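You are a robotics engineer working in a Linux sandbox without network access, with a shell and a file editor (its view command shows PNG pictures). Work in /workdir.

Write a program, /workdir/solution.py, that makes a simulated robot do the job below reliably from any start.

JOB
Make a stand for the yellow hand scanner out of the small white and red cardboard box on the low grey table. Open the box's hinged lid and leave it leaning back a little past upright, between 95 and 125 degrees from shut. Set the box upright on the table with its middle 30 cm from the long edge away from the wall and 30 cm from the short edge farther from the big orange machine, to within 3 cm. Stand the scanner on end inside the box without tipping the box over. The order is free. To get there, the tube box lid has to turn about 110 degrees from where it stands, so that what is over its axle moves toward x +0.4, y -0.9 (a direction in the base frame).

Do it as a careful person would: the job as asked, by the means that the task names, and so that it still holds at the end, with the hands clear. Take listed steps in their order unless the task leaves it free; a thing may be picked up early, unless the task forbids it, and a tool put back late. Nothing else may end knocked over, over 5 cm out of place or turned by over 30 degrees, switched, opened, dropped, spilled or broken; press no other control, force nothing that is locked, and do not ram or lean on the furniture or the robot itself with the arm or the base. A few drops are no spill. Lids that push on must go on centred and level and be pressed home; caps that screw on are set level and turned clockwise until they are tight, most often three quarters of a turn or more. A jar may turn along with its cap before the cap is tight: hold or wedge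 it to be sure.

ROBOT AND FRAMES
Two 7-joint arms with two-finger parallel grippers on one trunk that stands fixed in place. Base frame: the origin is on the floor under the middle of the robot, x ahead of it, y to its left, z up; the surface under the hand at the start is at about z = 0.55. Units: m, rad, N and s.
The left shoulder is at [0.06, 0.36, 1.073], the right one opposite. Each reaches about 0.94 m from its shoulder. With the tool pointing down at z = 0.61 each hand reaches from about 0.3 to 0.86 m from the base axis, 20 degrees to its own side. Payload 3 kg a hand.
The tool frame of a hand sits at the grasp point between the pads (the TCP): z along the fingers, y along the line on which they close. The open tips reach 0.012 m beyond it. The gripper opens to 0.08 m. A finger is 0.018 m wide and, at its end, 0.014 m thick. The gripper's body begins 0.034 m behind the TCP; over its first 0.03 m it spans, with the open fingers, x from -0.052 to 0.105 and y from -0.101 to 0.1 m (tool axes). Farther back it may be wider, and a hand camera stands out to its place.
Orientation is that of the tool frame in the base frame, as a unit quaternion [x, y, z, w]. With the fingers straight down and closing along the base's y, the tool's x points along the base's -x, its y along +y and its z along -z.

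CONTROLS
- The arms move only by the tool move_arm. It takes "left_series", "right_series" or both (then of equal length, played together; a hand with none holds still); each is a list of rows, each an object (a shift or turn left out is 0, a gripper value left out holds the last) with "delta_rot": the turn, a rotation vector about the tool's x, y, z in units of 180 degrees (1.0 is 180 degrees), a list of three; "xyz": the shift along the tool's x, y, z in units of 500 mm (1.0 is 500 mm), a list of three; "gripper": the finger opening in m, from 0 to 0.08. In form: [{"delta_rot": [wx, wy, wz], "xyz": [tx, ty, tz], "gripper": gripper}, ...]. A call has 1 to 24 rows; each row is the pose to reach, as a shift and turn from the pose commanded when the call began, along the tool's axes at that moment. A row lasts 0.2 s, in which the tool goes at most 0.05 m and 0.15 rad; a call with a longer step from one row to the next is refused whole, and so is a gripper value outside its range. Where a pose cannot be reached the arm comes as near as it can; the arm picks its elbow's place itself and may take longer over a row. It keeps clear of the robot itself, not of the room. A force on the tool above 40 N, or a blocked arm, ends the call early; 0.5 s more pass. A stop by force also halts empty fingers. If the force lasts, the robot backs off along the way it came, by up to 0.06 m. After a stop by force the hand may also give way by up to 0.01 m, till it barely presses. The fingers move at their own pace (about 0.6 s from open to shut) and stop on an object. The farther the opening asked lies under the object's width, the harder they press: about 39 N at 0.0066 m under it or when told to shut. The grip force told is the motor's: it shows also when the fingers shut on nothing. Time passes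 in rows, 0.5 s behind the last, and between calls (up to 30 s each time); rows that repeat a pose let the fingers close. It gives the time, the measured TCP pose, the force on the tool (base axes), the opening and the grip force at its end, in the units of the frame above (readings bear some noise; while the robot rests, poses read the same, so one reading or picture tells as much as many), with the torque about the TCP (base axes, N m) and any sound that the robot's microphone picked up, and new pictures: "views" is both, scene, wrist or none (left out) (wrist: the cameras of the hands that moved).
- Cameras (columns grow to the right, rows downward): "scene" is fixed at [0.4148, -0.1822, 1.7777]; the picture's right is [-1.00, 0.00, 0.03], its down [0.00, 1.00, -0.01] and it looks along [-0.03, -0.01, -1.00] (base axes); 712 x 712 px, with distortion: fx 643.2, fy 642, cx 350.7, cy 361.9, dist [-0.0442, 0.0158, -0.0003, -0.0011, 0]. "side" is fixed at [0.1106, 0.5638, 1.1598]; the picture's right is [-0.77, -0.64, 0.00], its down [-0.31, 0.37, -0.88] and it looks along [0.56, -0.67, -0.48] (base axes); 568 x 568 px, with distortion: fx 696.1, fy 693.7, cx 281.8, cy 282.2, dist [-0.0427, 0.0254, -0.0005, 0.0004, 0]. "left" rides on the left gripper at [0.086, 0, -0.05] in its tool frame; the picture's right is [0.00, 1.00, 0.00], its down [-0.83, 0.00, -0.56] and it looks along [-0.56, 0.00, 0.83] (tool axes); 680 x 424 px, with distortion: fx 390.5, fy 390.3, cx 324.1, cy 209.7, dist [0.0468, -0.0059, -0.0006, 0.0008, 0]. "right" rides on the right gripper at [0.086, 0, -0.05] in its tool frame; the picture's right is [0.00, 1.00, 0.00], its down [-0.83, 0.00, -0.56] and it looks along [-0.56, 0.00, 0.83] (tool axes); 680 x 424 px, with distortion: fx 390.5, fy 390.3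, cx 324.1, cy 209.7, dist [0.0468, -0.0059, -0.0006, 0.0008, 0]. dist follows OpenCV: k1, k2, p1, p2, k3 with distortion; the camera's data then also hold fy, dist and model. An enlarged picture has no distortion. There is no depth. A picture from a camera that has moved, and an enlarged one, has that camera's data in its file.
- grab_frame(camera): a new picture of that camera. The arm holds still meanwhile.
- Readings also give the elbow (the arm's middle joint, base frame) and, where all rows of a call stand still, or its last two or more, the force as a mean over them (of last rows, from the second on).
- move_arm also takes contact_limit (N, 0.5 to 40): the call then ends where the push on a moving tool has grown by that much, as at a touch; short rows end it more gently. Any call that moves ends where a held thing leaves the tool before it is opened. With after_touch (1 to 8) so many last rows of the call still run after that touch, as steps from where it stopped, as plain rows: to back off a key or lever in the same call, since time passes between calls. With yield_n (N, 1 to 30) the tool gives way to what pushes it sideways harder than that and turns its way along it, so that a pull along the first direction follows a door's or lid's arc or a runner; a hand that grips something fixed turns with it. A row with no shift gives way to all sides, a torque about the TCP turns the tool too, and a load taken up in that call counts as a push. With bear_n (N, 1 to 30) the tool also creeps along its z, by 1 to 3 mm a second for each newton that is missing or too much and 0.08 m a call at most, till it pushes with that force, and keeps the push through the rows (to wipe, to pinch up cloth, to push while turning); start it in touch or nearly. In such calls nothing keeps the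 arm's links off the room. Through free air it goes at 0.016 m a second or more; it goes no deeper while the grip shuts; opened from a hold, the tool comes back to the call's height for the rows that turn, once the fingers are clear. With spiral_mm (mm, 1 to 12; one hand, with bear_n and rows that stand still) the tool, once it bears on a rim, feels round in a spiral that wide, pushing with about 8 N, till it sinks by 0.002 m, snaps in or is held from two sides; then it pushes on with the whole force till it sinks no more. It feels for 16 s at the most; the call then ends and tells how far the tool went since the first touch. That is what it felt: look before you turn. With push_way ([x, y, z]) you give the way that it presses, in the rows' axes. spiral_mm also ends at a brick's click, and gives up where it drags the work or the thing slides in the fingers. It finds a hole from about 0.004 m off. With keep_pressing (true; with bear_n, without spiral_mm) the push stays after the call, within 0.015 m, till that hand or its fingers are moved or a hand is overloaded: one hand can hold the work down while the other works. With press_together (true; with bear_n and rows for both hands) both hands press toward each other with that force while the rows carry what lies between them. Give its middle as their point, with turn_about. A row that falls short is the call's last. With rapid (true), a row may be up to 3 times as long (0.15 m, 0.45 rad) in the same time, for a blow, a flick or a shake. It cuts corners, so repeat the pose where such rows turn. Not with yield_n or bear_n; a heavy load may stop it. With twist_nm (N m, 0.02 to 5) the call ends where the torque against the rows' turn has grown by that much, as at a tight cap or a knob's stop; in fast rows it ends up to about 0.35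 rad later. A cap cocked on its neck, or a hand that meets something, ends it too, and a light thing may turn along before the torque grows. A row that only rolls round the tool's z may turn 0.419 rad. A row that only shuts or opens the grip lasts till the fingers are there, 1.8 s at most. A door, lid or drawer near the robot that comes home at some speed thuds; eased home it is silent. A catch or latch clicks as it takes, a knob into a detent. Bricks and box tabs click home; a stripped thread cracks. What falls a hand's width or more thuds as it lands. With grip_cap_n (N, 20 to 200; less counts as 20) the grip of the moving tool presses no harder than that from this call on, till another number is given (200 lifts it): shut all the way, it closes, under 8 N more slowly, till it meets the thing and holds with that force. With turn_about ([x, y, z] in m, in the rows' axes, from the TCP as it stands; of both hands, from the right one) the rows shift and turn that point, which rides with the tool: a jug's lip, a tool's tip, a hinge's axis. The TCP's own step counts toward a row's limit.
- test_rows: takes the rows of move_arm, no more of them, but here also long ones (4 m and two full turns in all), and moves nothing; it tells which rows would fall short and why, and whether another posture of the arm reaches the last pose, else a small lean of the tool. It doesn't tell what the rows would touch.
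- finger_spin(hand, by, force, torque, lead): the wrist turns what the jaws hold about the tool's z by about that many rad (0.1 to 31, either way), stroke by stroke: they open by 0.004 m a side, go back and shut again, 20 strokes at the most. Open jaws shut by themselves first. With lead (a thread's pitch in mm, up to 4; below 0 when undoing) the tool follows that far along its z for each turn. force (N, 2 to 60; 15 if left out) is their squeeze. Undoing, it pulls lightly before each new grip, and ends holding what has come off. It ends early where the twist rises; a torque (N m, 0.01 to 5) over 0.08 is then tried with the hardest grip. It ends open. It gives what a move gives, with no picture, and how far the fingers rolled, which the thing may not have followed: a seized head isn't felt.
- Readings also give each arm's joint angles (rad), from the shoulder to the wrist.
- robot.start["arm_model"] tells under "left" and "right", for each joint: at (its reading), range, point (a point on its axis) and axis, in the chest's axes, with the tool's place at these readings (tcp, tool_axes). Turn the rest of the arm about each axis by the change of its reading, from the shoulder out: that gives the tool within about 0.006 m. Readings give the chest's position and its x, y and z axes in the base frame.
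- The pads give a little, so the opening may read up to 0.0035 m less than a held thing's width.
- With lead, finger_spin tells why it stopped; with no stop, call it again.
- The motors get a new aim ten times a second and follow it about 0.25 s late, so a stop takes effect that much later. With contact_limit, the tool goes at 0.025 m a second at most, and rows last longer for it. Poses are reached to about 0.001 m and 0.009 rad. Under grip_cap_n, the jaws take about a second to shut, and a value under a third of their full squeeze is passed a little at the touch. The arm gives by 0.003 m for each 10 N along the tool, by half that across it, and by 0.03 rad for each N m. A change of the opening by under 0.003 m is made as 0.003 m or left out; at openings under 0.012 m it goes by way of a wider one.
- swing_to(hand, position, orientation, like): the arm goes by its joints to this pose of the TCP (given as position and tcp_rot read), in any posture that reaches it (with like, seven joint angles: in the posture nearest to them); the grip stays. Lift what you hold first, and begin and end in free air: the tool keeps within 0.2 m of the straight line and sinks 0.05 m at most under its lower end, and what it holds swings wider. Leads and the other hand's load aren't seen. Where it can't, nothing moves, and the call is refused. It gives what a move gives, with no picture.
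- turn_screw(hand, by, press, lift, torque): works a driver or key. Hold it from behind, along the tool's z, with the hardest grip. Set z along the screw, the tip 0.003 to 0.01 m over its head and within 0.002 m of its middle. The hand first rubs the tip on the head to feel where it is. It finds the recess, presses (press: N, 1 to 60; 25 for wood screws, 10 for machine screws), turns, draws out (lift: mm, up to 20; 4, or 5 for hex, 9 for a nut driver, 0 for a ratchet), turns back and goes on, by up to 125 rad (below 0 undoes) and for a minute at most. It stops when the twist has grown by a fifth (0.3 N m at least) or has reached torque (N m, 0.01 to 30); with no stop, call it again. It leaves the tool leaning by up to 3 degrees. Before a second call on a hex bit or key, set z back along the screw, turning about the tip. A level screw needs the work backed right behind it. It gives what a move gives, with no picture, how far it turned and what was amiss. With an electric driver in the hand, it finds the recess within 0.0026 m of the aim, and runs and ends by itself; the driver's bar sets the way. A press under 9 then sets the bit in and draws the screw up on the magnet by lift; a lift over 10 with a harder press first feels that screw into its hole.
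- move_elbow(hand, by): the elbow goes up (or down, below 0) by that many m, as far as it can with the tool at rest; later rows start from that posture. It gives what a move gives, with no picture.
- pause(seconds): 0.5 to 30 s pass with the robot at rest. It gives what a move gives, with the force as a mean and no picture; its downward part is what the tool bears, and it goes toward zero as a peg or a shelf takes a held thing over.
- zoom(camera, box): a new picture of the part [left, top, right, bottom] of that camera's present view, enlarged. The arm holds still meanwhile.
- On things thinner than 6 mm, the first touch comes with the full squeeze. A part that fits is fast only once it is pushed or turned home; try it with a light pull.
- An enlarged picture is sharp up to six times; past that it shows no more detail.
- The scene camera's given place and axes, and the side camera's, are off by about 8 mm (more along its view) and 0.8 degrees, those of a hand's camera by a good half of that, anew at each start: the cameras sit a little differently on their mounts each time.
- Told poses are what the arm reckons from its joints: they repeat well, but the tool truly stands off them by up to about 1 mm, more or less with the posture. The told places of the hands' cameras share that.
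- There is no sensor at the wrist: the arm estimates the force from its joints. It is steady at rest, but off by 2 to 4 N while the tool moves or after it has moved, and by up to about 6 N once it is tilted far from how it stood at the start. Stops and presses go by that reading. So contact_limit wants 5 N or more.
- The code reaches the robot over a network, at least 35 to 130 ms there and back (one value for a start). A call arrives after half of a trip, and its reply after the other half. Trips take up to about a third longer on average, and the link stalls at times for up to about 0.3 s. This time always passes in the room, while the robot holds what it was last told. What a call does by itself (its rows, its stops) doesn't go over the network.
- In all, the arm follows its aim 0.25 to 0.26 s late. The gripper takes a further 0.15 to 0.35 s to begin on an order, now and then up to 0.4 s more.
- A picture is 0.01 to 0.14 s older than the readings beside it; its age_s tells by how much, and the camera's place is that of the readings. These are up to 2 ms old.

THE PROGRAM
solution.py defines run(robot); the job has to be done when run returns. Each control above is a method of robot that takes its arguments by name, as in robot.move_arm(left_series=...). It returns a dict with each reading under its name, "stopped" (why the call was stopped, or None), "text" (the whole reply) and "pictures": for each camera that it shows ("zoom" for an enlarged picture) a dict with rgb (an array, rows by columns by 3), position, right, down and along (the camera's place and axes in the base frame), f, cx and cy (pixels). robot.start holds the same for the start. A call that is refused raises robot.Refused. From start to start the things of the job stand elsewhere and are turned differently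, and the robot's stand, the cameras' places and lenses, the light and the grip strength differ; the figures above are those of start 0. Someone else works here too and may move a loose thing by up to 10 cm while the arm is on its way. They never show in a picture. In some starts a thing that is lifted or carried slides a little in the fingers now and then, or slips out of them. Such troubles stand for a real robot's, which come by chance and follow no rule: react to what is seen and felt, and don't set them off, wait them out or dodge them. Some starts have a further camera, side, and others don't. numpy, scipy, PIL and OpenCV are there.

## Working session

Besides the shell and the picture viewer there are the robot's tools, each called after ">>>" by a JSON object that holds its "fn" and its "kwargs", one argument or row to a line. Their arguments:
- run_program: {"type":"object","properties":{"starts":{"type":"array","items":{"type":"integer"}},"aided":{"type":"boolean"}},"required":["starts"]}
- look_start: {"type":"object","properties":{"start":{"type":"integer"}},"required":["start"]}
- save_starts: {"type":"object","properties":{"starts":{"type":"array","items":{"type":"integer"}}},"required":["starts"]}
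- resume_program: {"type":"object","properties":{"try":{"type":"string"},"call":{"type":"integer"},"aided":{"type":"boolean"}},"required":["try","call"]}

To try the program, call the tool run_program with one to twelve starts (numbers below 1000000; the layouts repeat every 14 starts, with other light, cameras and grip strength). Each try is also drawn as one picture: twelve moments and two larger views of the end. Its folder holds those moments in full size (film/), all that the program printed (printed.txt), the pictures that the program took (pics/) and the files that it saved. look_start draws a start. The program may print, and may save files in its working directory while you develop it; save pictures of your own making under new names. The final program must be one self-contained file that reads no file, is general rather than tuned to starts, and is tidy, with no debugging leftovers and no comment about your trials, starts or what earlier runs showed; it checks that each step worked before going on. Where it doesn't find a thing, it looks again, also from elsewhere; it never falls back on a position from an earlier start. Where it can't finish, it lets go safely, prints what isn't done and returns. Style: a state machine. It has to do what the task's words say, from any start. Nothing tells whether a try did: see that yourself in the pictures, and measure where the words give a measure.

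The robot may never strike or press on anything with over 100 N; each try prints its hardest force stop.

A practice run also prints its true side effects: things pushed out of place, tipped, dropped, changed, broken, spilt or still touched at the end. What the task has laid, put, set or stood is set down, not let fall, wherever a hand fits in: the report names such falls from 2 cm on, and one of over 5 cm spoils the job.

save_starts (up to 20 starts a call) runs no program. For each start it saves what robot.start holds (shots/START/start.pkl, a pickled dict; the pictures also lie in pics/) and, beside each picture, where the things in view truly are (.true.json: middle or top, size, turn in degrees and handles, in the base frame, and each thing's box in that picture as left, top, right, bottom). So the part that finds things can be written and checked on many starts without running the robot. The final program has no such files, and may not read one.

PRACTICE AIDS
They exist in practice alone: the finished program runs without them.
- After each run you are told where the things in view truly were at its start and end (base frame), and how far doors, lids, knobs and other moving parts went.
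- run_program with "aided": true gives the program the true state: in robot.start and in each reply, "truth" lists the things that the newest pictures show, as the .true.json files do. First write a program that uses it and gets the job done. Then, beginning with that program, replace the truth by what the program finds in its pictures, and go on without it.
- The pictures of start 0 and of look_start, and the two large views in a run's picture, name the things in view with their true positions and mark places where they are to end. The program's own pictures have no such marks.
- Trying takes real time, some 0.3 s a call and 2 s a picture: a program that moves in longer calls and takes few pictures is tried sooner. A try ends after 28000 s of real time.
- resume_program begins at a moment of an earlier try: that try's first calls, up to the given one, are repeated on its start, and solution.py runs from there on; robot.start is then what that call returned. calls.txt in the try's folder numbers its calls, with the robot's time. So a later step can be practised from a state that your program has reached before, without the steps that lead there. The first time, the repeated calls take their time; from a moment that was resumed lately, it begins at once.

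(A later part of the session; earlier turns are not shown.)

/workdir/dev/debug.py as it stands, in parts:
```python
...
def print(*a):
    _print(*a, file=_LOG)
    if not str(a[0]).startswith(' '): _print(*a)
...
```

View /workdir/runs/036_start114/film.png

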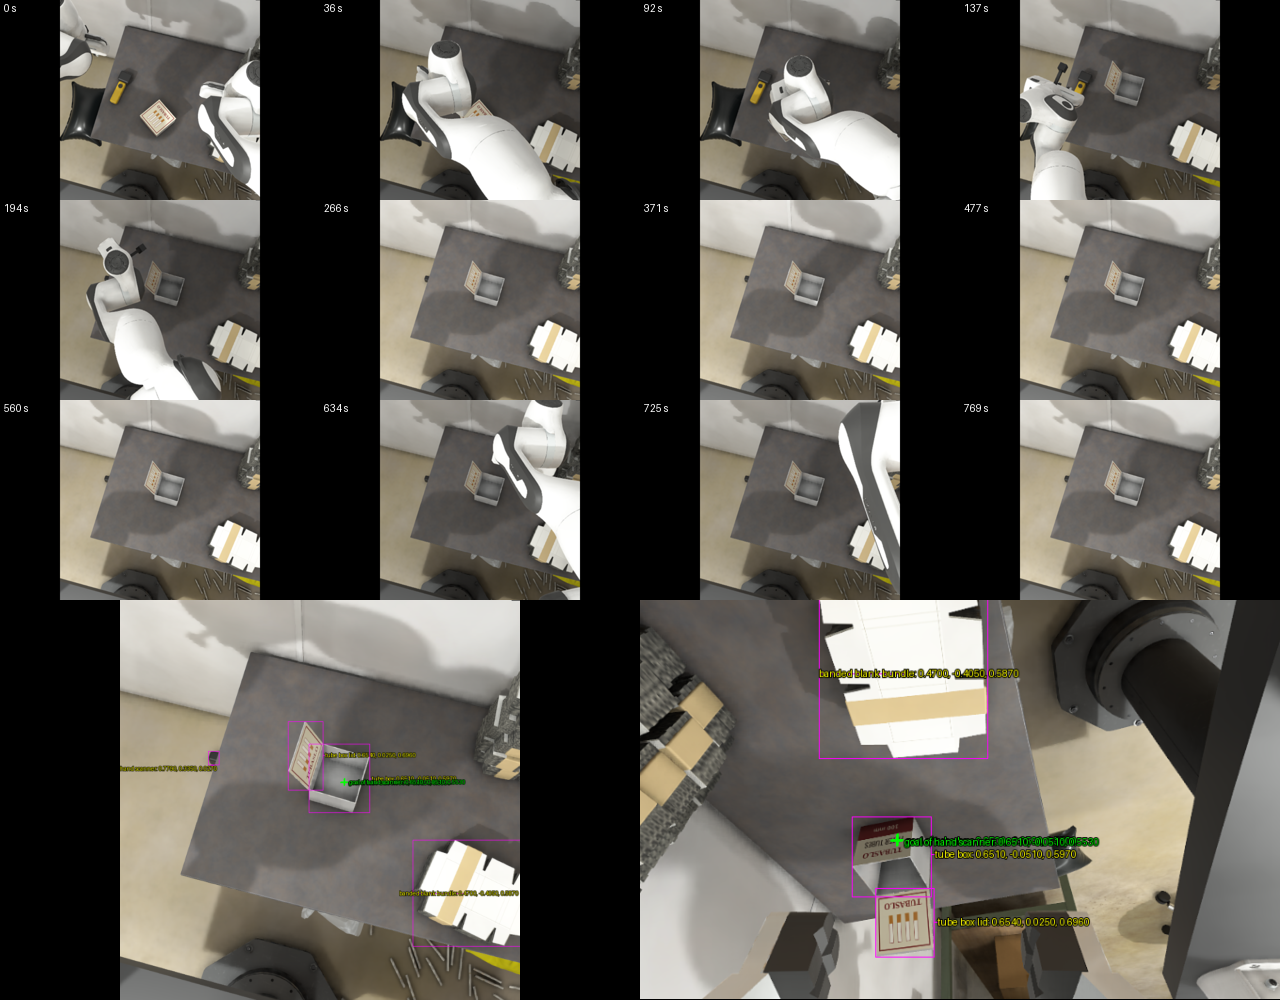

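```bash
cd /workdir; ls runs/036_start114/pics | head -120; ls runs/036_start114/film; cat src/f_kin.py src/g_routes.py src/h_arm.py
```

```text
000_left.json
000_left.png
000_right.json
000_right.png
000_scene.json
000_scene.png
000_side.json
000_side.png
004_scene.json
004_scene.png
008_right.json
008_right.png
012_right.json
012_right.png
016_right.json
016_right.png
020_right.json
020_right.png
023_right.json
023_right.png
027_right.json
027_right.png
028_left.json
028_left.png
033_right.json
033_right.png
034_left.json
034_left.png
036_left.json
036_left.png
046_right.json
046_right.png
055_right.json
055_right.png
056_left.json
056_left.png
061_left.json
061_left.png
064_left.json
064_left.png
081_right.json
081_right.png
087_right.json
087_right.png
088_left.json
088_left.png
093_right.json
093_right.png
098_right.json
098_right.png
110_right.json
110_right.png
115_right.json
115_right.png
116_left.json
116_left.png
121_right.json
121_right.png
126_right.json
126_right.png
128_right.json
128_right.png
130_right.json
130_right.png
143_right.json
143_right.png
150_right.json
150_right.png
154_right.json
154_right.png
160_scene.json
160_scene.png
161_left.json
161_left.png
162_right.json
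162_right.png
163_side.json
163_side.png
168_left.json
168_left.png
171_left.json
171_left.png
184_right.json
184_right.png
187_right.json
187_right.png
194_scene.json
194_scene.png
195_left.json
195_left.png
196_right.json
196_right.png
197_side.json
197_side.png
202_left.json
202_left.png
205_left.json
205_left.png
217_right.json
217_right.png
221_right.json
221_right.png
227_scene.json
227_scene.png
228_left.json
228_left.png
229_right.json
229_right.png
230_side.json
230_side.png
235_left.json
235_left.png
238_left.json
238_left.png
250_right.json
250_right.png
253_right.json
253_right.png
260_scene.json
260_scene.png
00_0s.png
01_36s.png
02_92s.png
03_137s.png
04_194s.png
05_266s.png
06_371s.png
07_477s.png
08_560s.png
09_634s.png
10_725s.png
11_769s.png
# --------------------------------------------------------------------------
# Reach and room
# --------------------------------------------------------------------------

# Balls that cover the right arm with all joints at 0: link, place from the shoulder, radius.
LINK_BALLS = np.array([
    (2, 0, 0, 0.2, 0.07), (3, 0.083, 0.045, 0.316, 0.07), (3, 0.083, -0.045, 0.316, 0.07),
    (3, 0.01, 0, 0.41, 0.07), (4, 0, 0.01, 0.49, 0.07), (4, 0, 0.07, 0.57, 0.055),
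    (4, 0, 0.085, 0.635, 0.055), (4, 0, 0.075, 0.7, 0.065), (5, 0, 0, 0.7, 0.07),
    (5, -0.088, 0, 0.668, 0.06), (5, -0.088, 0, 0.73, 0.06), (6, -0.088, 0, 0.78, 0.05),
    (6, -0.088, 0.06, 0.785, 0.035), (6, -0.088, -0.06, 0.785, 0.035)])
# Balls in the tool's axes: the gripper's body with its camera, and the open fingers.
HAND_BALLS = np.array([(0, y, -0.06, 0.029) for y in (-0.078, -0.04, 0, 0.04, 0.078)]
                      + [(0.089, 0, -0.055, 0.024), (0.05, 0, -0.065, 0.018),
                         (-0.038, 0, -0.066, 0.022)])
FINGER_BALLS = np.array([(0, y, z, 0.01) for y in (-0.045, 0.045) for z in (0.002, -0.02)])
NO_BALLS = np.zeros((0, 4))
FINGER_TIP = 0.012
WRIST_FOLD = 2.5    # The sixth joint is kept under this angle.


def matrix(pose):
    return np.vstack([np.column_stack([pose.R, pose.p]), [0, 0, 0, 1]])


class Chain:
    """An arm's kinematics; the methods take many postures at once."""

    def __init__(self, start, hand):
        model = start["arm_model"][hand]
        chest = Pose(np.array(start["chest position"]), np.array(start["chest axes"]).T)
        self.at = np.array(model["at"])
        self.low, self.high = np.array(model["range"]).T
        self.high[5] = WRIST_FOLD
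        self.points = chest.carry(model["point"])
        self.axes = np.array([unit(chest.R @ axis) for axis in model["axis"]])
        self.twists = np.zeros((7, 4, 4))
        self.twists[:, :3, :3] = np.cross(np.eye(3), self.axes[:, None])
        self.twists[:, :3, 3] = np.cross(self.points, self.axes)
        tool = chest @ Pose(np.array(model["tcp"]), np.array(model["tool_axes"]).T)
        self.tool = matrix(Pose(tool.p, turn(turn_vector(tool.R))))
        self.ball_links = LINK_BALLS[:, 0].astype(int)
        straight = self.points[0] + LINK_BALLS[:, 1:4] * [1, -1 if hand == "left" else 1, 1]
        undo = np.linalg.inv(self.links(np.zeros((1, 7)))[0, self.ball_links])
        self.ball_places = undo[..., :3] @ straight[..., None] + undo[..., 3:]
        self.random = np.random.default_rng(0)
        self.seeds = self.random.uniform([-0.8, 0, -1, 1, -1.2, 0, -3.4],
                                         [1.5, 1.2, 1, 2.6, 1.2, 1.8, 1.9], (32, 7))

    def links(self, postures):
        angles = (postures - self.at)[..., None, None]
        frames = (np.eye(4) + np.sin(angles) * self.twists
                  + (1 - np.cos(angles)) * (self.twists @ self.twists))
        for j in range(1, 7):
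            frames[:, j] = frames[:, j - 1] @ frames[:, j]
        return frames

    def pose(self, posture):
        tool = self.links(posture[None])[0, 6] @ self.tool
        return Pose(tool[:3, 3], tool[:3, :3])

    def step(self, postures, pose):
        """The postures after the least joint motion toward the pose, and how far off they were."""
        frames = self.links(postures)
        tool = frames[:, 6] @ self.tool
        axes = (frames[..., :3, :3] @ self.axes[..., None])[..., 0]
        points = (frames[..., :3, :3] @ self.points[..., None])[..., 0] + frames[..., :3, 3]
        slopes = np.concatenate([np.cross(axes, tool[:, None, :3, 3] - points), axes], 2)
        twist = np.cross(tool[:, :3, :3].swapaxes(1, 2), pose.R.T).sum(1) / 2
        errors = np.hstack([pose.p - tool[:, :3, 3], twist])
        normal = slopes.swapaxes(1, 2) @ slopes + 1e-4 * np.eye(6)
        change = (slopes @ np.linalg.solve(normal, errors[..., None]))[..., 0]
        change /= np.maximum(1, np.abs(change).max(1, keepdims=True) / 0.5)
        return postures + change, np.abs(tool - matrix(pose)).max((1, 2))

    def postures(self, pose, present):
        """Various postures that reach the pose."""
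        postures = np.vstack([present, self.seeds])
        for _ in range(24):
            postures, miss = self.step(postures, pose)
            postures = np.clip(postures, self.low + 0.1, self.high - 0.1)
        return postures[miss < 0.001]

    def slack(self, postures):
        """How far each posture keeps from the joints' limits."""
        return np.minimum(postures - self.low, self.high - postures).min(-1)

    def balls(self, postures, on_tool):
        """For each posture the arm's balls and those on the tool, as rows x, y, z, radius."""
        frames = self.links(postures)
        tool = frames[:, 6] @ self.tool
        places = np.concatenate([(frames[:, self.ball_links] @ self.ball_places)[..., :3, 0],
                                 on_tool[:, :3] @ tool[:, :3, :3].swapaxes(1, 2)
                                 + tool[:, None, :3, 3]], 1)
        radii = np.append(LINK_BALLS[:, 4], on_tool[:, 3])
        return np.dstack([places, np.broadcast_to(radii, places.shape[:2])])


def block(frame, low, high):
    """An obstacle between two corners in that frame: its middle's pose, half sizes and rounding."""
    low, high = np.array(low, float), np.array(high, float)
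    return Pose(frame.carry((low + high) / 2), frame.R), (high - low) / 2, 0.0


def clearance(balls, obstacles):
    """How far each ball is from the nearest obstacle."""
    places = balls[..., :3]
    each = [np.linalg.norm(np.maximum(np.abs(pose.local(places)) - half, 0), axis=-1) - radius
            for pose, half, radius in obstacles]
    return np.min(each, axis=0) - balls[..., 3]


TABLE_TOP = block(BASE, (-2, -2, 0), (2, 2, TABLE_Z))
TRAVEL_FLOOR = block(BASE, (-2, -2, 0), (2, 2, TRAVEL_Z))


def inland(table, points):
    """How far the points lie inside the table's edges."""
    x, y, _ = np.moveaxis(table.local(points), -1, 0)
    return np.min([x, -y, TABLE_DEPTH - x], axis=0)


def furniture(table):
    """The wall, the cartons on the table's end by the machine, and the robot's own stand."""
    bundle = table.nudged([0.12, -0.655, 0, 0, 0, -12 * DEG])
    return [block(table, (TABLE_DEPTH - 0.015, -2, -1), (2, 2, 2)),
            block(table, (0.405, -1.2, 0), (TABLE_DEPTH, -0.58, 0.38)),
            block(table, (0.405, -1.2, 0.38), (TABLE_DEPTH, -0.555, 0.59)),
            block(bundle, (-0.09, -0.125, 0), (0.09, 0.125, 0.08)),
            block(BASE, (-0.3, -0.6, 0), (0.17, 0.6, 0.75)),
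            *(block(BASE, (-0.1, y - 0.08, 0), (0.14, y + 0.08, 1.1)) for y in (-0.36, 0.36))]


def box_blocks(box):
    """The four walls and the lid."""
    x, y = BOX_DEPTH / 2, BOX_WIDTH / 2
    walls = [((x, -y), (x, y)), ((-x, -y), (-x, y)), ((-x, y), (x, y)), ((-x, -y), (x, -y))]
    return ([block(box.foot, (*a, 0), (*b, BOX_HEIGHT)) for a, b in walls]
            + [block(box.lid_at(box.lid), (0, -y, 0), (LID_LENGTH, y, CARD))])


def scanner_blocks(scanner):
    return [block(scanner, points.min(0), points.max(0)) for points in (HANDLE, HEAD)]


BOX_BALLS = np.array([(x, y, 0.03, 0.04) for x in (-0.028, 0.028) for y in (-0.028, 0.028)]
                     + [(-0.08, y, 0.17, 0.035) for y in (-0.035, 0.035)])
SCANNER_BALLS = np.array([(x, 0, -0.003, 0.02) for x in (-0.062, -0.035, -0.008, 0.02)]
                         + [(0.062, y, 0, 0.021) for y in (-0.014, 0.014)])


def carried(pose, balls):
    return np.column_stack([pose.carry(balls[:, :3]), balls[:, 3]])


def gaps(poses, balls, obstacles):
    """For each pose of the tool, how near these balls on it come to an obstacle."""
    return clearance(np.array([carried(pose, balls) for pose in poses]), obstacles).min(1)


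def fill(start, poses, step, swing):
    """Poses from the start through the given ones, at most `step` m and `swing` rad apart."""
    filled = []
    for a, b in zip([start, *poses], poses):
        spin = turn_vector(a.R.T @ b.R)
        n = int(max(np.linalg.norm(b.p - a.p) / step, np.linalg.norm(spin) / swing)) + 1
        filled += [Pose(a.p + (b.p - a.p) * k / n, a.R @ turn(spin * k / n))
                   for k in range(1, n + 1)]
    return filled


def raised(pose, load=NO_BALLS):
    """Straight above the pose, with the hand and its load higher than the things on the table."""
    balls = carried(pose, np.vstack([HAND_BALLS, FINGER_BALLS, load]))
    return pose.shifted(UP * max(TRAVEL_Z + 0.02 - (balls[:, 2] - balls[:, 3]).min(), 0))


def retreat(pose, away):
    """The way out from the pose: first by the shift `away`, then up."""
    return [pose.shifted(away), raised(pose.shifted(away))]


@dataclass
class Route:
    """The tool's poses for one deed, and the shift that frees the hand after it.

    `load` covers what the hand holds during the work, in the tool's axes.
    """

    approach: list
    work: list = field(default_factory=list)
    away: np.ndarray = None
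    load: np.ndarray = field(default_factory=NO_BALLS.copy)


def rate_route(chain, present, route, obstacles):
    """The cost of the route (infinite if it cannot be done) and the posture to begin it in."""
    poses = route.approach[:1] + fill(route.approach[0], route.approach[1:], 0.03, 0.15)
    loaded = fill(poses[-1], route.work, 0.015, 0.15)
    poses += loaded
    if route.away is not None:
        poses += fill(poses[-1], retreat(poses[-1], route.away), 0.03, 0.15)
    tight = min(gaps(poses, HAND_BALLS, [TABLE_TOP, *obstacles]).min(),
                gaps(poses, FINGER_BALLS, obstacles).min())
    if len(route.load):
        # A load that is close to something already may stay as close, but come no closer.
        gap = gaps(loaded, route.load, obstacles)
        tight = min(tight, gap.min() + max(0.008 - gap[0], 0))
    if tight < 0.004:
        return np.inf, None
    trail = chain.postures(poses[0], present)[None]
    for pose in poses[1:]:
        postures, miss = chain.step(chain.step(trail[-1], pose)[0], pose)
        sound = (miss < 0.03) & (chain.slack(postures) > 0.05)
        trail = np.concatenate([trail, postures[None]])[:, sound]
        if not sound.any():
            break
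    if not trail.size:
        return np.inf, None
    room = clearance(chain.balls(trail.reshape(-1, 7), NO_BALLS), [TABLE_TOP, *obstacles])
    room = room.reshape(*trail.shape[:2], -1).min((0, 2))
    slack = chain.slack(trail).min(0)
    jerk = np.abs(np.diff(trail, axis=0)).max((0, 2), initial=0)
    cost = (np.where(room > 0.004, 40 * np.maximum(0.04 - room, 0), np.inf)
            + 40 * max(0.015 - tight, 0) + 4 * np.maximum(0.4 - slack, 0)
            + 3 * np.maximum(jerk - 0.25, 0) + 3 * np.maximum(0.8 - trail[..., 3].min(0), 0)
            + 0.15 * np.mean(trail[..., 2] ** 2 + 0.5 * trail[..., 4] ** 2, axis=0)
            + 0.05 * np.linalg.norm(trail[0] - present, axis=1))
    return cost.min(), trail[0, cost.argmin()]


def between(way, count):
    """That many postures spread along the way, from its first to its last."""
    marks = np.linspace(0, len(way) - 1, count)
    return np.column_stack([np.interp(marks, np.arange(len(way)), joint) for joint in way.T])


def is_clear(chain, way, obstacles, load):
    """Does the way keep 2 cm from each obstacle, or as far as its ends do?"""
    balls = chain.balls(between(way, 49), np.vstack([HAND_BALLS, FINGER_BALLS, load]))
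    room = np.array([clearance(balls, [obstacle]).min(1) for obstacle in obstacles])
    return np.all(room.min(1) > np.minimum(room[:, [0, -1]].min(1), 0.02) - 0.004)


def clear_ways(chain, start, end, obstacles, load=NO_BALLS):
    """Clear ways by the joints, each over one posture in between; the more direct ones first."""
    for spread in np.linspace(0, 0.7, 200):
        via = np.clip((start + end) / 2 + spread * chain.random.normal(size=7),
                      chain.low + 0.1, chain.high - 0.1)
        way = np.array([start, via, end])
        if is_clear(chain, way, obstacles, load):
            yield way


def free_way(chain, start, end, obstacles):
    """The postures that take the empty hand to the end, or None."""
    way = next(clear_ways(chain, start, end, obstacles), None)
    if way is None:
        return None
    return [posture for a, b in zip(way, way[1:])
            for posture in np.linspace(a, b, int(np.abs(b - a).max() / 0.8) + 2)[1:]]


def carrying_way(chain, start, end, obstacles, load, table, box):
    """The postures that take the load to the end in short, slow steps, or None.

    In case it slips out of the fingers, it keeps low, off the table's edges and beside the box.
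    """
    direct = np.array([start, end])
    weights = np.array([600, 600, 600, 600, 100, 100, 100])  # The first joints move it farthest.
    length = np.sqrt(weights @ (end - start) ** 2)
    if length < 9 and is_clear(chain, direct, obstacles, load):
        return [end]
    steps = 2 + int(length / 6)
    on_tool = np.vstack([HAND_BALLS, FINGER_BALLS, load])
    blend = between(np.eye(steps + 1), 3 * steps + 1)
    nudges = 1e-4 * np.vstack([np.zeros(7), np.eye(7)])

    def harm(postures):
        balls = chain.balls(postures, on_tool)
        middle = balls[:, -len(load):, :3].mean(1)
        beside = np.linalg.norm((middle - box.foot.p)[:, :2], axis=1)
        return (np.sum((np.maximum(0.04 - clearance(balls, obstacles), 0) / 0.005) ** 2, axis=1)
                + (np.maximum(0.15 - inland(table, middle), 0) / 0.03) ** 2
                + (np.maximum(0.13 - beside, 0) / 0.02) ** 2
                + ((middle[:, 2] - TABLE_Z) / 0.05) ** 2)

    def whole(vias):
        return np.vstack([start, vias.reshape(-1, 7), end])

    def cost_and_slope(vias):
        way = whole(vias)
        harms = harm(((blend @ way)[:, None] + nudges).reshape(-1, 7)).reshape(-1, 8)
        slope = blend.T @ (harms[:, 1:] - harms[:, :1]) / 1e-4
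        return (harms[:, 0].sum() + np.sum(weights * np.diff(way, axis=0) ** 2),
                (slope[1:-1] - 2 * weights * np.diff(way, 2, axis=0)).ravel())

    limits = list(zip(chain.low + 0.1, chain.high - 0.1)) * (steps - 1)
    guesses = [between(way, steps + 1)[1:-1].ravel()
               for way in (direct, *islice(clear_ways(chain, start, end, obstacles, load), 2))]
    bent = [minimize(cost_and_slope, guess, jac=True, bounds=limits, options={"maxfun": 100}).x
            for guess in guesses]
    clear = [vias for vias in bent + guesses if is_clear(chain, whole(vias), obstacles, load)]
    if not clear:
        return None
    return list(whole(min(clear, key=lambda vias: cost_and_slope(vias)[0]))[1:])


# --------------------------------------------------------------------------
# Routes
# --------------------------------------------------------------------------

# The fingertip's distance from the hinge over the lid's angle: it begins at the lip and slides in.
LID_ARC = (np.array([-5, 0, 10, 25, 55, 90]) * DEG, (0.106, 0.106, 0.1045, 0.101, 0.099, 0.093))

# Where the fingers can pinch a wall, in the box's axes, and on which side the camera then is.
PINCHES = [((0.012, BOX_WIDTH / 2 - CARD / 2), 0), ((0.012, CARD / 2 - BOX_WIDTH / 2), 0),
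           ((BOX_DEPTH / 2 - CARD / 2, 0), np.pi / 2), ((BOX_DEPTH / 2 - CARD / 2, 0), -np.pi / 2)]

# Grasps that can stand the scanner, and such that only move it: the camera's side, the hand's
# tilt, and how far from the handle's end the pads lie. None of them reaches the button.
STANDING_GRASPS = [(0, tilt, 0.025) for tilt in (32, 45, 22, 15, 8)]
MOVING_GRASPS = [(side, tilt, along) for along in (0.025, 0.056)
                 for side, tilts in ((0, (22, 45, 8, -6)), (180, (20, 6, -6))) for tilt in tilts]


def tool_axes(side, lean):
    """Fingers down with the camera on that side, then their tips leaning toward it."""
    return turn(UP * side) @ np.diag([1.0, -1.0, -1.0]) @ turn([0, lean, 0])


def looking(camera, target, distance, side, lean, aside=0.0):
    """The tool's pose in which its camera looks at the target, or that far beside it."""
    axes = tool_axes(side, lean)
    place = target - axes @ (distance * camera.R[:, 2] + camera.p + [0, aside, 0])
    return raised(Pose(place, axes))


def lid_route(box, tilt, camera_in_front):
    """The fingertips get under the lid's lip, or behind a lid too far open, and swing it."""
    opening = box.lid < LID_GOAL
    axes = (tool_axes(box.facing, -tilt) if camera_in_front
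            else tool_axes(box.facing + np.pi, tilt))
    tip = axes @ [0.009 if opening != camera_in_front else -0.009, 0, 0.005]

    def at(angle, radius):
        return Pose(box.lid_at(angle).carry([radius, 0, 0]) - tip, axes)

    if box.lid < 10 * DEG:
        first = -5 * DEG
        beside = at(first, BOX_DEPTH + 0.02)
        approach = [beside.shifted(UP * 0.06), beside]
    else:
        first = box.lid + (-14 if opening else 14) * DEG
        approach = [at(first, LID_LENGTH + 0.06), at(first, LID_LENGTH + 0.02)]
    last = LID_GOAL + 0.04 * (LID_GOAL - box.lid)  # The light box gives way a little.
    angles = np.linspace(first, last, int(abs(last - first) / (5 * DEG)) + 2)
    return Route([raised(approach[0]), *approach], [at(a, np.interp(a, *LID_ARC)) for a in angles],
                 heading(box.facing) * (0.025 if opening else -0.025))


def drag_route(box, place, side, lean):
    """Press on the shut lid with the open fingertips and slide the box to the place."""
    press = Pose(box.foot.p + UP * (BOX_HEIGHT + CARD + FINGER_TIP), tool_axes(side, lean))
    hover = press.shifted(UP * (0.012 + LID_LENGTH * np.sin(box.lid)))
    return Route([raised(hover), hover, press], [press.shifted(place - box.foot.p)],
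                 np.zeros(3), carried(press.inverse() @ box.foot, BOX_BALLS[:4]))


def box_route(box, place, spin, pinch, lift):
    """Pinch a wall from above, carry the box low over the table to the place and turn it."""
    grasp = Pose(np.array([*pinch[0], BOX_HEIGHT - 0.012]), tool_axes(pinch[1], 0))
    change = np.array([place[0] - box.x, place[1] - box.y, spin, 0])
    low = [box.plus(change * share).foot @ grasp for share in np.linspace(0, 1, 13)]
    return Route([raised(low[0]), low[0].shifted(UP * 0.035), low[0]],
                 [pose.shifted(UP * lift) for pose in low] + low[-1:],
                 np.zeros(3), carried(grasp.inverse(), BOX_BALLS))


def scanner_grasp(roll, side, tilt, along):
    """The tool in the scanner's axes: on the handle, with the camera toward the head at side 0."""
    return (Pose(HANDLE_MIDDLE * [0, 0, 1], turn([roll, 0, 0]))
            @ Pose(np.array([along - SCANNER_LENGTH / 2, 0, 0.002]), tool_axes(side, tilt)))


def camera_over_handle(grasp):
    """Does the hand's camera lie on the head's side, from where it sees the held handle?"""
    return grasp.R[0, 0] > 0


def pick_route(scanner, box, grasp):
    """Come onto the handle and lift the scanner off the table, or out of the box."""
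    pick = scanner @ grasp
    hover = pick.shifted(0.02 * UP - 0.035 * pick.R[:, 2])
    lifted = pick.shifted(UP * (BOX_HEIGHT + 0.035 if holds(box, scanner) else 0.04))
    return Route([raised(hover), hover, pick], [lifted],
                 None, carried(grasp.inverse(), SCANNER_BALLS))


def placed(grasp, place, side, pitch):
    """The held scanner at the place: its head to that side at pitch 0, down at 90 degrees."""
    axes = tool_axes(side, tilt_of(grasp) - pitch) @ grasp.R.T
    return resting(axes, place).shifted(UP * (place[2] - TABLE_Z))


def stand_route(box, grasp, forward, side):
    """Bring the scanner over the rim from the box's front and lower it onto its head."""
    side += box.facing
    down = placed(grasp, box.foot.carry([forward, 0, CARD]), side, np.pi / 2) @ grasp
    over = down.shifted(UP * (BOX_HEIGHT + 0.02))
    return Route([over.shifted(heading(side) * (0.095 - forward))], [over, down],
                 -0.05 * down.R[:, 2], carried(grasp.inverse(), SCANNER_BALLS))


def lay_route(grasp, high, place, side, pitch):
    """Put the scanner on the table, from just over it or from high above."""
    down = placed(grasp, place, side, pitch) @ grasp
    load = carried(grasp.inverse(), SCANNER_BALLS)
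    over = raised(down, load) if high else down.shifted(UP * 0.04)
    return Route([over], [down], -0.03 * down.R[:, 2], load)


# --------------------------------------------------------------------------
# The arms
# --------------------------------------------------------------------------

class Setback(Exception):
    """A step did not go as meant."""


class Arm:
    """One arm with its gripper and its camera."""

    def __init__(self, robot, hand):
        self.robot, self.hand = robot, hand
        self.chain = Chain(robot.start, hand)
        self.aim = BASE
        self.read(robot.start)
        self.camera = self.pose.inverse() @ View(robot.start["pictures"][hand]).told
        self.mount = None
        self.outward = 1 if hand == "left" else -1
        self.home = Pose(np.array([0.40, 0.5 * self.outward, 1.0]),
                         tool_axes(108 * DEG * self.outward, -10 * DEG))
        self.home_joints = self.joints

    def read(self, reply):
        """Take the readings; where the tool stayed off its aim, the robot goes on from the tool."""
        self.pose = Pose(np.array(reply[f"{self.hand}_position"]),
                         Rotation.from_quat(reply[f"{self.hand}_tcp_rot"]).as_matrix())
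        self.joints = np.array(reply[f"{self.hand}_joint angles"])
        self.width = reply[f"{self.hand}_grip_width"]
        shift, spin = self.pose.gap(self.aim)
        if reply.get("stopped") or shift > 0.002 or spin > 0.012:
            self.aim = self.pose
        return not reply.get("stopped") and shift < 0.006 and spin < 0.06

    def play(self, poses, grip=None, **options):
        rows = []
        for pose in poses:
            step = self.aim.inverse() @ pose
            rows.append({"xyz": (step.p / 0.5).tolist(),
                         "delta_rot": (turn_vector(step.R) / np.pi).tolist()})
            if grip is not None:
                rows[-1]["gripper"] = grip
        reply = self.robot.move_arm(**{f"{self.hand}_series": rows}, **options)
        self.aim = poses[-1]
        return self.read(reply)

    def follow(self, poses, step=0.03, **options):
        """Move the tool through the poses, `step` m a row; False if it stopped or fell short."""
        poses = fill(self.aim, poses, step, min(0.12, 6 * step))
        return all(self.play(poses[k:k + 24], **options) for k in range(0, len(poses), 24))

    def grip(self, opening, **options):
        self.play([self.aim], opening, **options)

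    def swing(self, pose, posture):
        reply = self.robot.swing_to(hand=self.hand, position=pose.p.tolist(), like=posture.tolist(),
                                    orientation=Rotation.from_matrix(pose.R).as_quat().tolist())
        self.aim = pose
        return self.read(reply)

    def look(self):
        picture = self.robot.grab_frame(camera=self.hand)["pictures"][self.hand]
        return View(picture, np.zeros(6) if self.mount is None else self.mount)

    def balls(self, load=NO_BALLS):
        return self.chain.balls(self.joints[None], np.vstack([HAND_BALLS, FINGER_BALLS, load]))[0]

    def has_scanner(self):
        return 0.022 < self.width < 0.045

    def obstacles(self):
        """Itself at home, as the other arm must see it."""
        return [(Pose(ball[:3], np.eye(3)), np.zeros(3), ball[3] + 0.02)
                for ball in self.chain.balls(self.home_joints[None], HAND_BALLS)[0]]


@dataclass
class Plan:
    """One way to do a deed: which arm, from which posture, and with which of the options."""

    cost: float = np.inf
    arm: Arm = None
    posture: np.ndarray = None
    route: Route = None
    option: tuple = ()

    def __bool__(self):
        return bool(self.cost < np.inf)

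    def __lt__(self, other):
        return self.cost < other.cost


def require(condition, trouble):
    if not condition:
        raise Setback(trouble)
```

```bash
cd /workdir; cat src/a_head.py src/b_things.py; cat dev/debug.py; cat dev/common.py
```

```text
"""Make a stand for the hand scanner out of the tube box.

A state machine (class Job) looks at the table, chooses what is still to do,
does it and looks again:

    SURVEY -> INSPECT -> CHOOSE -> one deed -> INSPECT -> ... -> CLEAR_HANDS

    OPEN_LID            swing the lid up by its lip
    MOVE_BOX            carry the box by one wall to its place
    STAND_SCANNER       after PICK_SCANNER: set it on its head inside the box
    DRAG_BOX            slide the shut box to where its lid can be reached
    LAY_SCANNER_ASIDE   after PICK_SCANNER: put it where it is better to grasp

A step that fails its check leads to RECOVER, and too many of them to GIVE_UP.
"""

from collections import namedtuple
from contextlib import suppress
from dataclasses import dataclass, field, replace
from enum import Enum, auto
from functools import partial
from itertools import islice, product

import cv2
import numpy as np
from scipy.optimize import least_squares, minimize
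from scipy.spatial.transform import Rotation

DEG = np.pi / 180
UP = np.array([0.0, 0.0, 1.0])
ALL_ROUND = np.arange(0, 360, 10) * DEG

# What the job asks for.
GOAL_FROM_EDGES, GOAL_TOLERANCE = 0.30, 0.03
LID_GOAL, LID_TOLERANCE = 110 * DEG, 15 * DEG

# Sizes of the things, in m, and how far the lid can open.
TABLE_Z = 0.55
TABLE_DEPTH, TABLE_LENGTH = 0.60, 0.86
BOX_WIDTH, BOX_DEPTH, BOX_HEIGHT, CARD = 0.112, 0.108, 0.095, 0.0025
LID_LENGTH, LID_STOP = 0.111, 150 * DEG
RIM_Z = TABLE_Z + BOX_HEIGHT
SCANNER_LENGTH = 0.16

# Between deeds the hands stay above this height, which is over the open lid.
TRAVEL_Z = RIM_Z + LID_LENGTH + 0.015


# --------------------------------------------------------------------------
# Geometry
# --------------------------------------------------------------------------

def unit(v):
    return np.asarray(v, float) / np.linalg.norm(v)


def heading(angle):
    return np.stack([np.cos(angle), np.sin(angle), np.zeros_like(angle, float)], -1)


def azimuth(v):
    return np.arctan2(v[1], v[0])


def wrap(angle):
    return (angle + np.pi) % (2 * np.pi) - np.pi


def turn(vector):
    return Rotation.from_rotvec(vector).as_matrix()


def turn_vector(matrix):
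    return Rotation.from_matrix(matrix).as_rotvec()


@dataclass(frozen=True)
class Pose:
    """A place and three axes (columns); `a @ b` is b carried by a."""

    p: np.ndarray
    R: np.ndarray

    def __matmul__(self, other):
        return Pose(self.p + self.R @ other.p, self.R @ other.R)

    def inverse(self):
        return Pose(-self.R.T @ self.p, self.R.T)

    def carry(self, points):
        return np.asarray(points) @ self.R.T + self.p

    def local(self, points):
        return (np.asarray(points) - self.p) @ self.R

    def shifted(self, shift):
        return Pose(self.p + shift, self.R)

    def nudged(self, six):
        """Shifted and turned along its own axes."""
        return self @ Pose(np.asarray(six[:3], float), turn(six[3:]))

    def gap(self, other):
        return np.linalg.norm(other.p - self.p), np.linalg.norm(turn_vector(self.R.T @ other.R))


BASE = Pose(np.zeros(3), np.eye(3))


# --------------------------------------------------------------------------
# The things
# --------------------------------------------------------------------------

@dataclass(frozen=True)
class Box:
    """The upright box: its middle, the way its printed front faces, and its lid's angle."""

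    x: float
    y: float
    facing: float
    lid: float

    @property
    def foot(self):
        """At the middle of its bottom, with x out of the front."""
        return Pose(np.array([self.x, self.y, TABLE_Z]), turn(UP * self.facing))

    def lid_at(self, angle):
        """On the hinge, with x along the lid toward its lip and z out of its top."""
        return self.foot.nudged([-BOX_DEPTH / 2, 0, BOX_HEIGHT, 0, -angle, 0])

    @property
    def corners(self):
        sides = (-BOX_WIDTH / 2, BOX_WIDTH / 2)
        walls = product((-BOX_DEPTH / 2, BOX_DEPTH / 2), sides, (0, BOX_HEIGHT))
        lip = [(LID_LENGTH, y, 0) for y in sides]
        return np.vstack([self.foot.carry(list(walls)), self.lid_at(self.lid).carry(lip)])

    def plus(self, four):
        return Box(*(np.array([self.x, self.y, self.facing, self.lid]) + four))


def rounded_block(middle, half, radius):
    """Points whose hull is a block with rounded edges."""
    ways = np.array([unit(w) for w in product((0, 1), repeat=3) if any(w)])
    corner = np.array(half) - radius + radius * ways
    return np.vstack([corner * signs for signs in product((-1, 1), repeat=3)]) + middle


# The scanner's frame lies at its middle: x toward the head, z out of the button's side.
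HANDLE_MIDDLE, HANDLE_HALF = np.array([-0.025, 0, -0.003]), (0.055, 0.018, 0.015)
HEAD_MIDDLE, HEAD_HALF = np.array([0.055, 0, 0]), (0.025, 0.030, 0.018)
HANDLE = rounded_block(HANDLE_MIDDLE, HANDLE_HALF, 0.007)
HEAD = rounded_block(HEAD_MIDDLE, HEAD_HALF, 0.008)
BUTTON = np.array([[0.004, 0, z] + 0.010 * heading(a * DEG)
                   for z in (0.012, 0.017) for a in range(0, 360, 30)])


def holds(box, scanner):
    """Is one of the scanner's ends down inside the box?"""
    ends = box.foot.local(scanner.carry([HEAD_MIDDLE, -HEAD_MIDDLE]))
    return bool(np.all(np.abs(ends) < [BOX_DEPTH / 2, BOX_WIDTH / 2, 0.07], axis=1).any())




# ======== development only ========
import time as _time, pickle as _pickle
np.set_printoptions(precision=4, suppress=True, linewidth=200)
_T = {}
_LOG = open('trace.txt', 'w', buffering=1); _print = print
def print(*a):
    _print(*a, file=_LOG)
    if not str(a[0]).startswith(' '): _print(*a)
_VIEWS = []
def _fmt(v):
    if isinstance(v, Box): return f"Box({v.x:.4f},{v.y:.4f},f={wrap(v.facing)/DEG:.1f},lid={v.lid/DEG:.1f})"
    if isinstance(v, Pose): return f"Pose({v.p},x={np.round(v.R[:,0],3)},z={np.round(v.R[:,2],2)})"
    if isinstance(v, Plan): return f"Plan({v.cost:.2f},{v.arm and v.arm.hand},q={v.posture if v.posture is None else np.round(v.posture,2)},{[_fmt(o) for o in v.option]})"
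    if isinstance(v, View): return "view"
    if isinstance(v, float): return f"{v:.3f}"
    return str(v)
def _truth():
    out = ''
    b, l, s = _T.get('tube box'), _T.get('tube box lid'), _T.get('hand scanner')
    if b: out += f" TRUE box {b['centre']} f={wrap((b['yaw']-90)*DEG)/DEG:.0f} tilt {b['tilt']} lid {l and l.get('now')}"
    if s: out += f" sc {s['centre']} yaw {s['yaw']} tilt {s['tilt']}"
    return out
class _Robot:
    def __init__(self, robot): self._r = robot; self.start = robot.start; self.Refused = robot.Refused; self.n = 0
    def __getattr__(self, name):
        f = getattr(self._r, name)
        def call(**kw):
            self.n += 1
            r = f(**kw)
            if r.get('truth'):
                for t in r['truth']: _T[t['name']] = t
            if r.get('stopped'): print('     call', self.n, name, 'STOPPED', r['stopped'])
            if name == 'swing_to':
                d = np.array(r[kw['hand'] + '_joint angles']) - kw['like']
                if np.abs(d).max() > 0.3: print('     call', self.n, 'swing off like', np.round(d, 2))
            if name == 'grab_frame':
                _VIEWS.append((self.n, kw['camera'], r['pictures'][kw['camera']], dict(_T), [(a.hand, a.pose.p, a.pose.R, a.mount) for a in _JOB[0].arms]))
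            self.t = r.get('time') or self.__dict__.get('t')
            for line in r.get('text', '').split('\n'):
                if 'sound' in line.lower() or 'thud' in line.lower(): print('     call', self.n, line[:200])
            return r
        return call
_JOB = []
def _trace(name, show):
    f = getattr(Job, name)
    def g(self, *a, **k):
        t = _time.time()
        if not _JOB: _JOB.append(self)
        try: r = f(self, *a, **k)
        except Setback as e:
            print(f"  [{self.robot.n}] {name} raised {e}"); raise
        print(f"  [{self.robot.n} t={self.robot.__dict__.get('t')}] {name} -> {_fmt(r)} {show(self, *a)} ({_time.time()-t:.1f}s)")
        return r
    setattr(Job, name, g)
_box = lambda j, *a: _fmt(j.box) + _truth()
_sc = lambda j, *a: _fmt(j.scanner) + _truth()
_SKIP = ()
def _g(j):
    return 'none' if j.grasp is None else f"grasp p={j.grasp.p} tilt={np.arcsin(j.grasp.R[0,2])/DEG:.1f} w={j.arm.width} " + _truth()
_SHOW = dict(spot_box=lambda j, v: f'm={print_match(v, j.box):.2f} ' + _box(j), view_scanner=_sc, calibrate=lambda j: f"{j.arm.hand} {j.arm.mount} " + _box(j),
             measure_edges=lambda j: f"goal {j.goal} yaw {azimuth(j.table.R[:,0])/DEG:.1f}", check_grasp=_g,
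             choose=lambda j: _fmt(j.plan), set_down=lambda j, *a: _fmt(j.scanner),
             survey=lambda j: _fmt(j.table) + _fmt(j.box) + _fmt(j.scanner))
for _s in State:
    if hasattr(Job, _s.name.lower()): _SHOW.setdefault(_s.name.lower(), lambda j: '')
for _n, _s in _SHOW.items(): _trace(_n, _s)
def _spy(name, show):
    f = globals()[name]
    def g(*a, **k):
        r = f(*a, **k); print('      ', name, show(r, *a)); return r
    globals()[name] = g
_spy('likeness', lambda r, *a: _fmt(r if r is None else float(r)))
_spy('best_scanner', lambda r, s, g, m: f"{len(s)} views, {len(g)} guesses: {r[1]:.3f} {_fmt(r[0])}")
_spy('fit_mount', lambda r, v, b: [round(float(print_match(x, r[1])), 2) for x in v])
def _fg(r, v, tool, g):
    e = tool @ r[0].inverse(); n = tool @ g.inverse(); t = _T.get('hand scanner')
    return f"held {r[1]:.2f} dp {np.round(1000*n.local(e.p),1)} tilt {np.arctan2(g.R[0,2],g.R[0,0])/DEG:.1f}>{np.arctan2(r[0].R[0,2],r[0].R[0,0])/DEG:.1f} true dp {t and np.round(1000*n.local(t['centre']),1)} true tilt {t and t['tilt']}"
_spy('find_grasp', _fg)
_spy('find_table', lambda r, *a: f"seen {r[1]:.2f}")
_spy('find_box', lambda r, *a: f"{_fmt(r[0])} {r[1]:.2f}")
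_run = run
def run(robot):
    try: _run(_Robot(robot))
    finally: _pickle.dump(_VIEWS, open('views.pkl', 'wb'))
import os,pickle,json,glob,time,sys
import numpy as np
from PIL import Image
np.set_printoptions(precision=4,suppress=True,linewidth=200)
def load_src(ns,parts='abcdefghij'):
    code=''.join(open(f).read() for f in sorted(glob.glob(os.environ.get('SRC','/workdir/src')+'/*.py')) if f.split('/')[-1][0] in parts)
    open('/tmp/_all.py','w').write(code)
    exec(compile(code,'/tmp/_all.py','exec'),ns)
def truth_of(i):
    th={}
    for k in (i%14,i%14+14,i%14+28,i%14+42,i):
        for f in sorted(glob.glob(f'/workdir/shots/{k}/pics/*.true.json')):
            for t in json.load(open(f))['things']: th[t['name']]=t
    return th
def start_of(i): return pickle.load(open(f'/workdir/shots/{i}/start.pkl','rb'))
def pic_of(path):
    p={k:np.array(v) if isinstance(v,list) else v for k,v in json.load(open(path[:-4]+'.json')).items()}
    p['rgb']=np.array(Image.open(path).convert('RGB')); return p
```

```bash
cd /workdir; python3 - <<'E'
from PIL import Image, ImageDraw
import json
ns=['093_right','098_right','110_right','115_right','121_right','126_right','128_right','130_right','143_right']
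W,H=680,424
im=Image.new('RGB',(W*3,H*3))
for k,n in enumerate(ns):
    p=Image.open(f'runs/036_start114/pics/{n}.png').convert('RGB'); d=ImageDraw.Draw(p); j=json.load(open(f'runs/036_start114/pics/{n}.json'))
    d.text((5,5),n+str([round(x,3) for x in j['position']]),fill=(0,255,0))
    im.paste(p,((k%3)*W,(k//3)*H)); print(n,j['position'],j['along'])
im.save('/tmp/m114.png')
E
```

```text
093_right [0.5841, 0.1809, 0.7053] [-0.0344, 0.0035, -0.9994]
098_right [0.6023, 0.1771, 0.6955] [-0.0405, 0.0057, -0.9992]
110_right [0.523, 0.2162, 0.8798] [0.2126, -0.1201, -0.9697]
115_right [0.532, -0.1136, 0.8838] [0.4688, 0.521, -0.7134]
121_right [0.584, 0.181, 0.7059] [-0.0374, 0.0051, -0.9993]
126_right [0.6033, 0.1767, 0.6958] [-0.0406, 0.0065, -0.9992]
128_right [0.621, 0.1152, 0.708] [-0.1859, 0.0339, -0.982]
130_right [0.6089, 0.1043, 0.7205] [-0.3221, 0.1987, -0.9256]
143_right [0.6721, 0.1954, 0.8972] [0.0864, -0.2347, -0.9682]
```

View /tmp/m114.png

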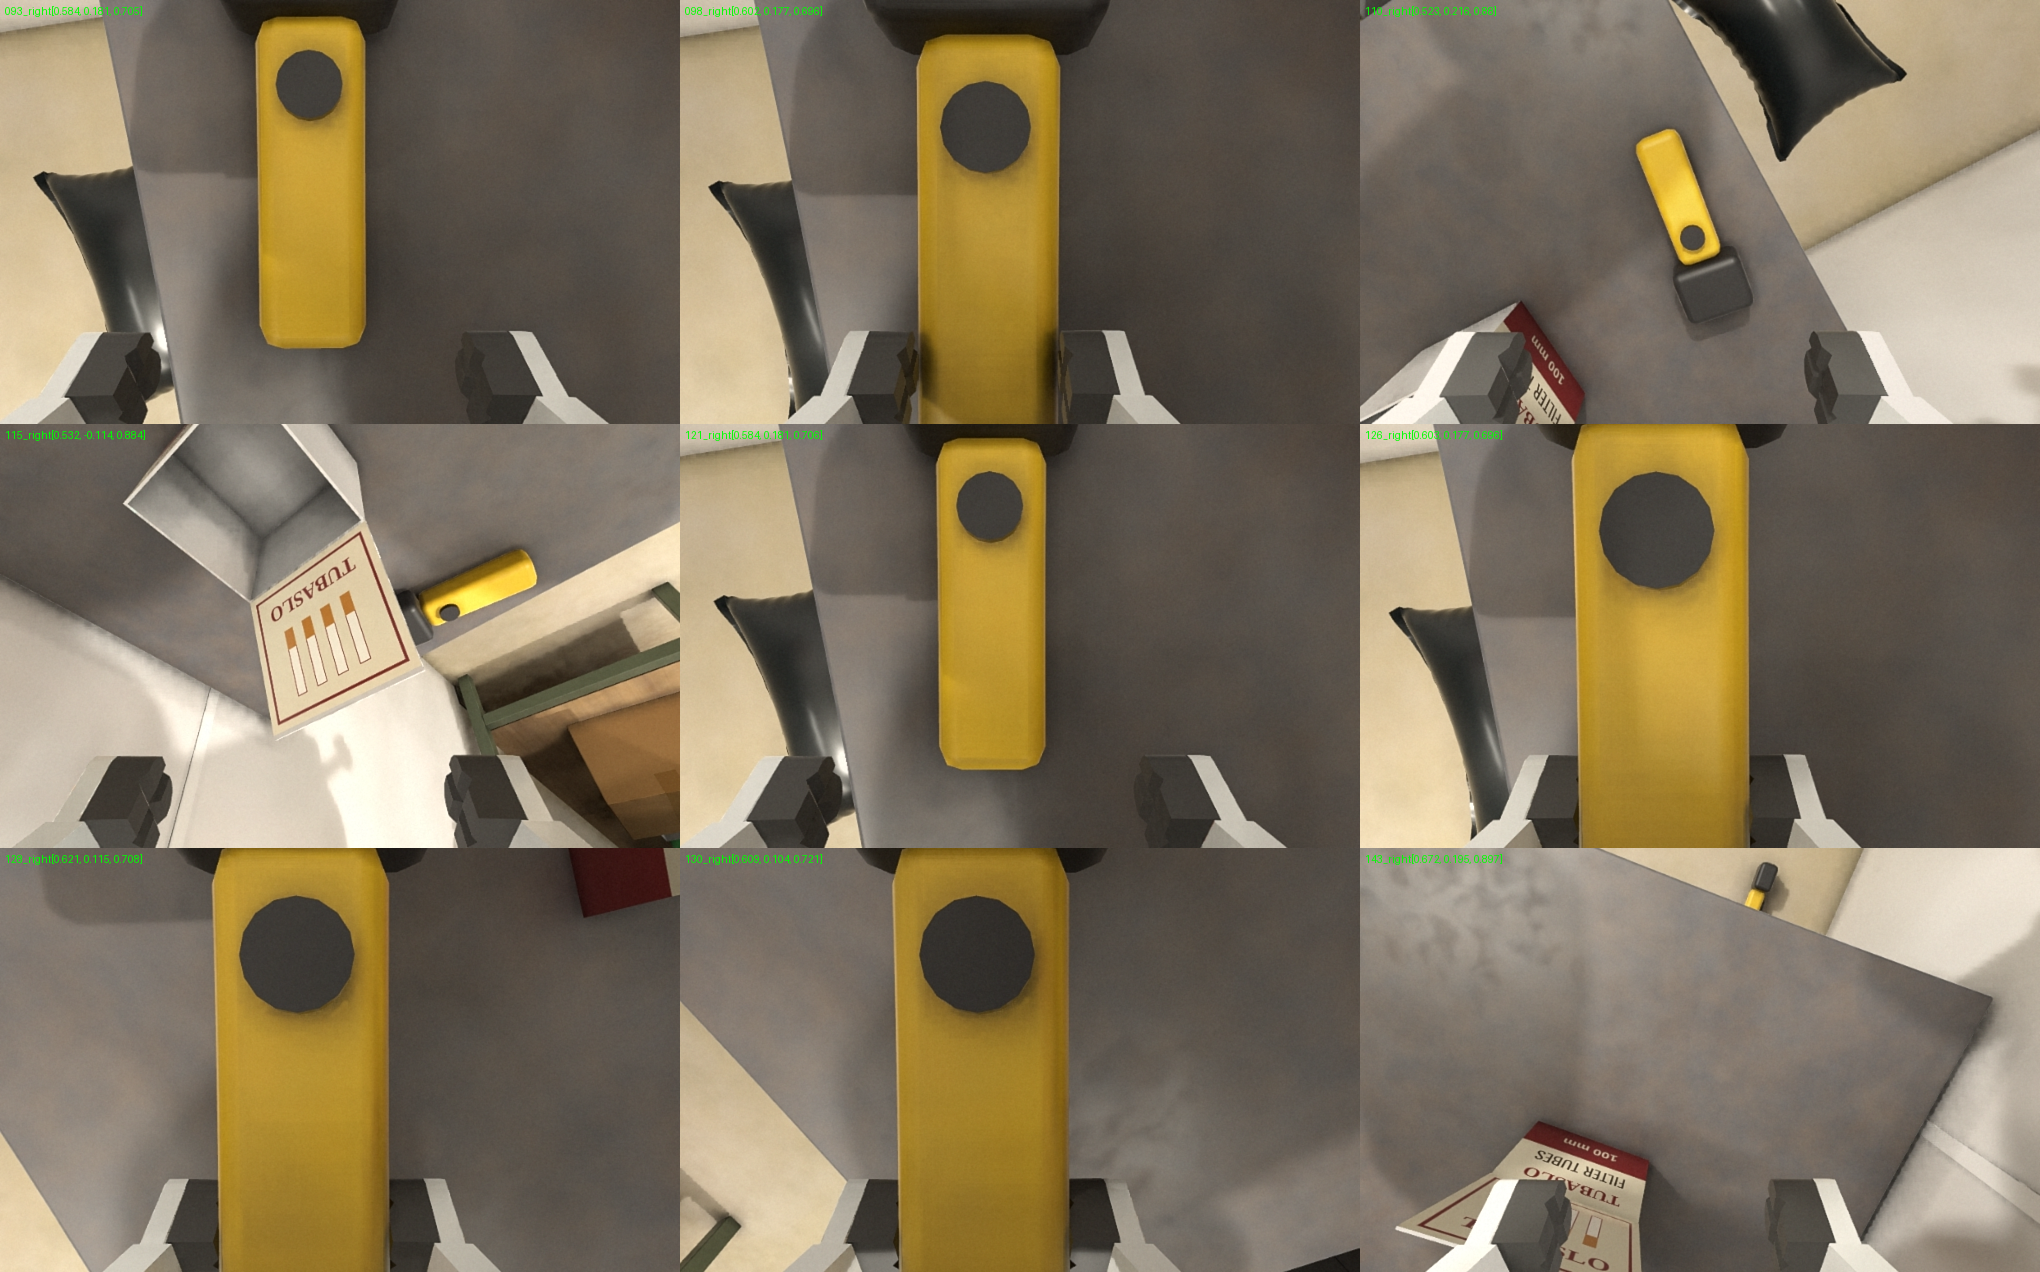

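```bash
cd /workdir; cat > /tmp/p.py <<'E'
def run(robot):
    print(robot.start["text"][:1500])
E
cp /tmp/p.py solution.py; python3 -c "
from PIL import Image
im=Image.open('runs/036_start114/film/04_194s.png'); print(im.size)"
```

```text
(640, 400)
```

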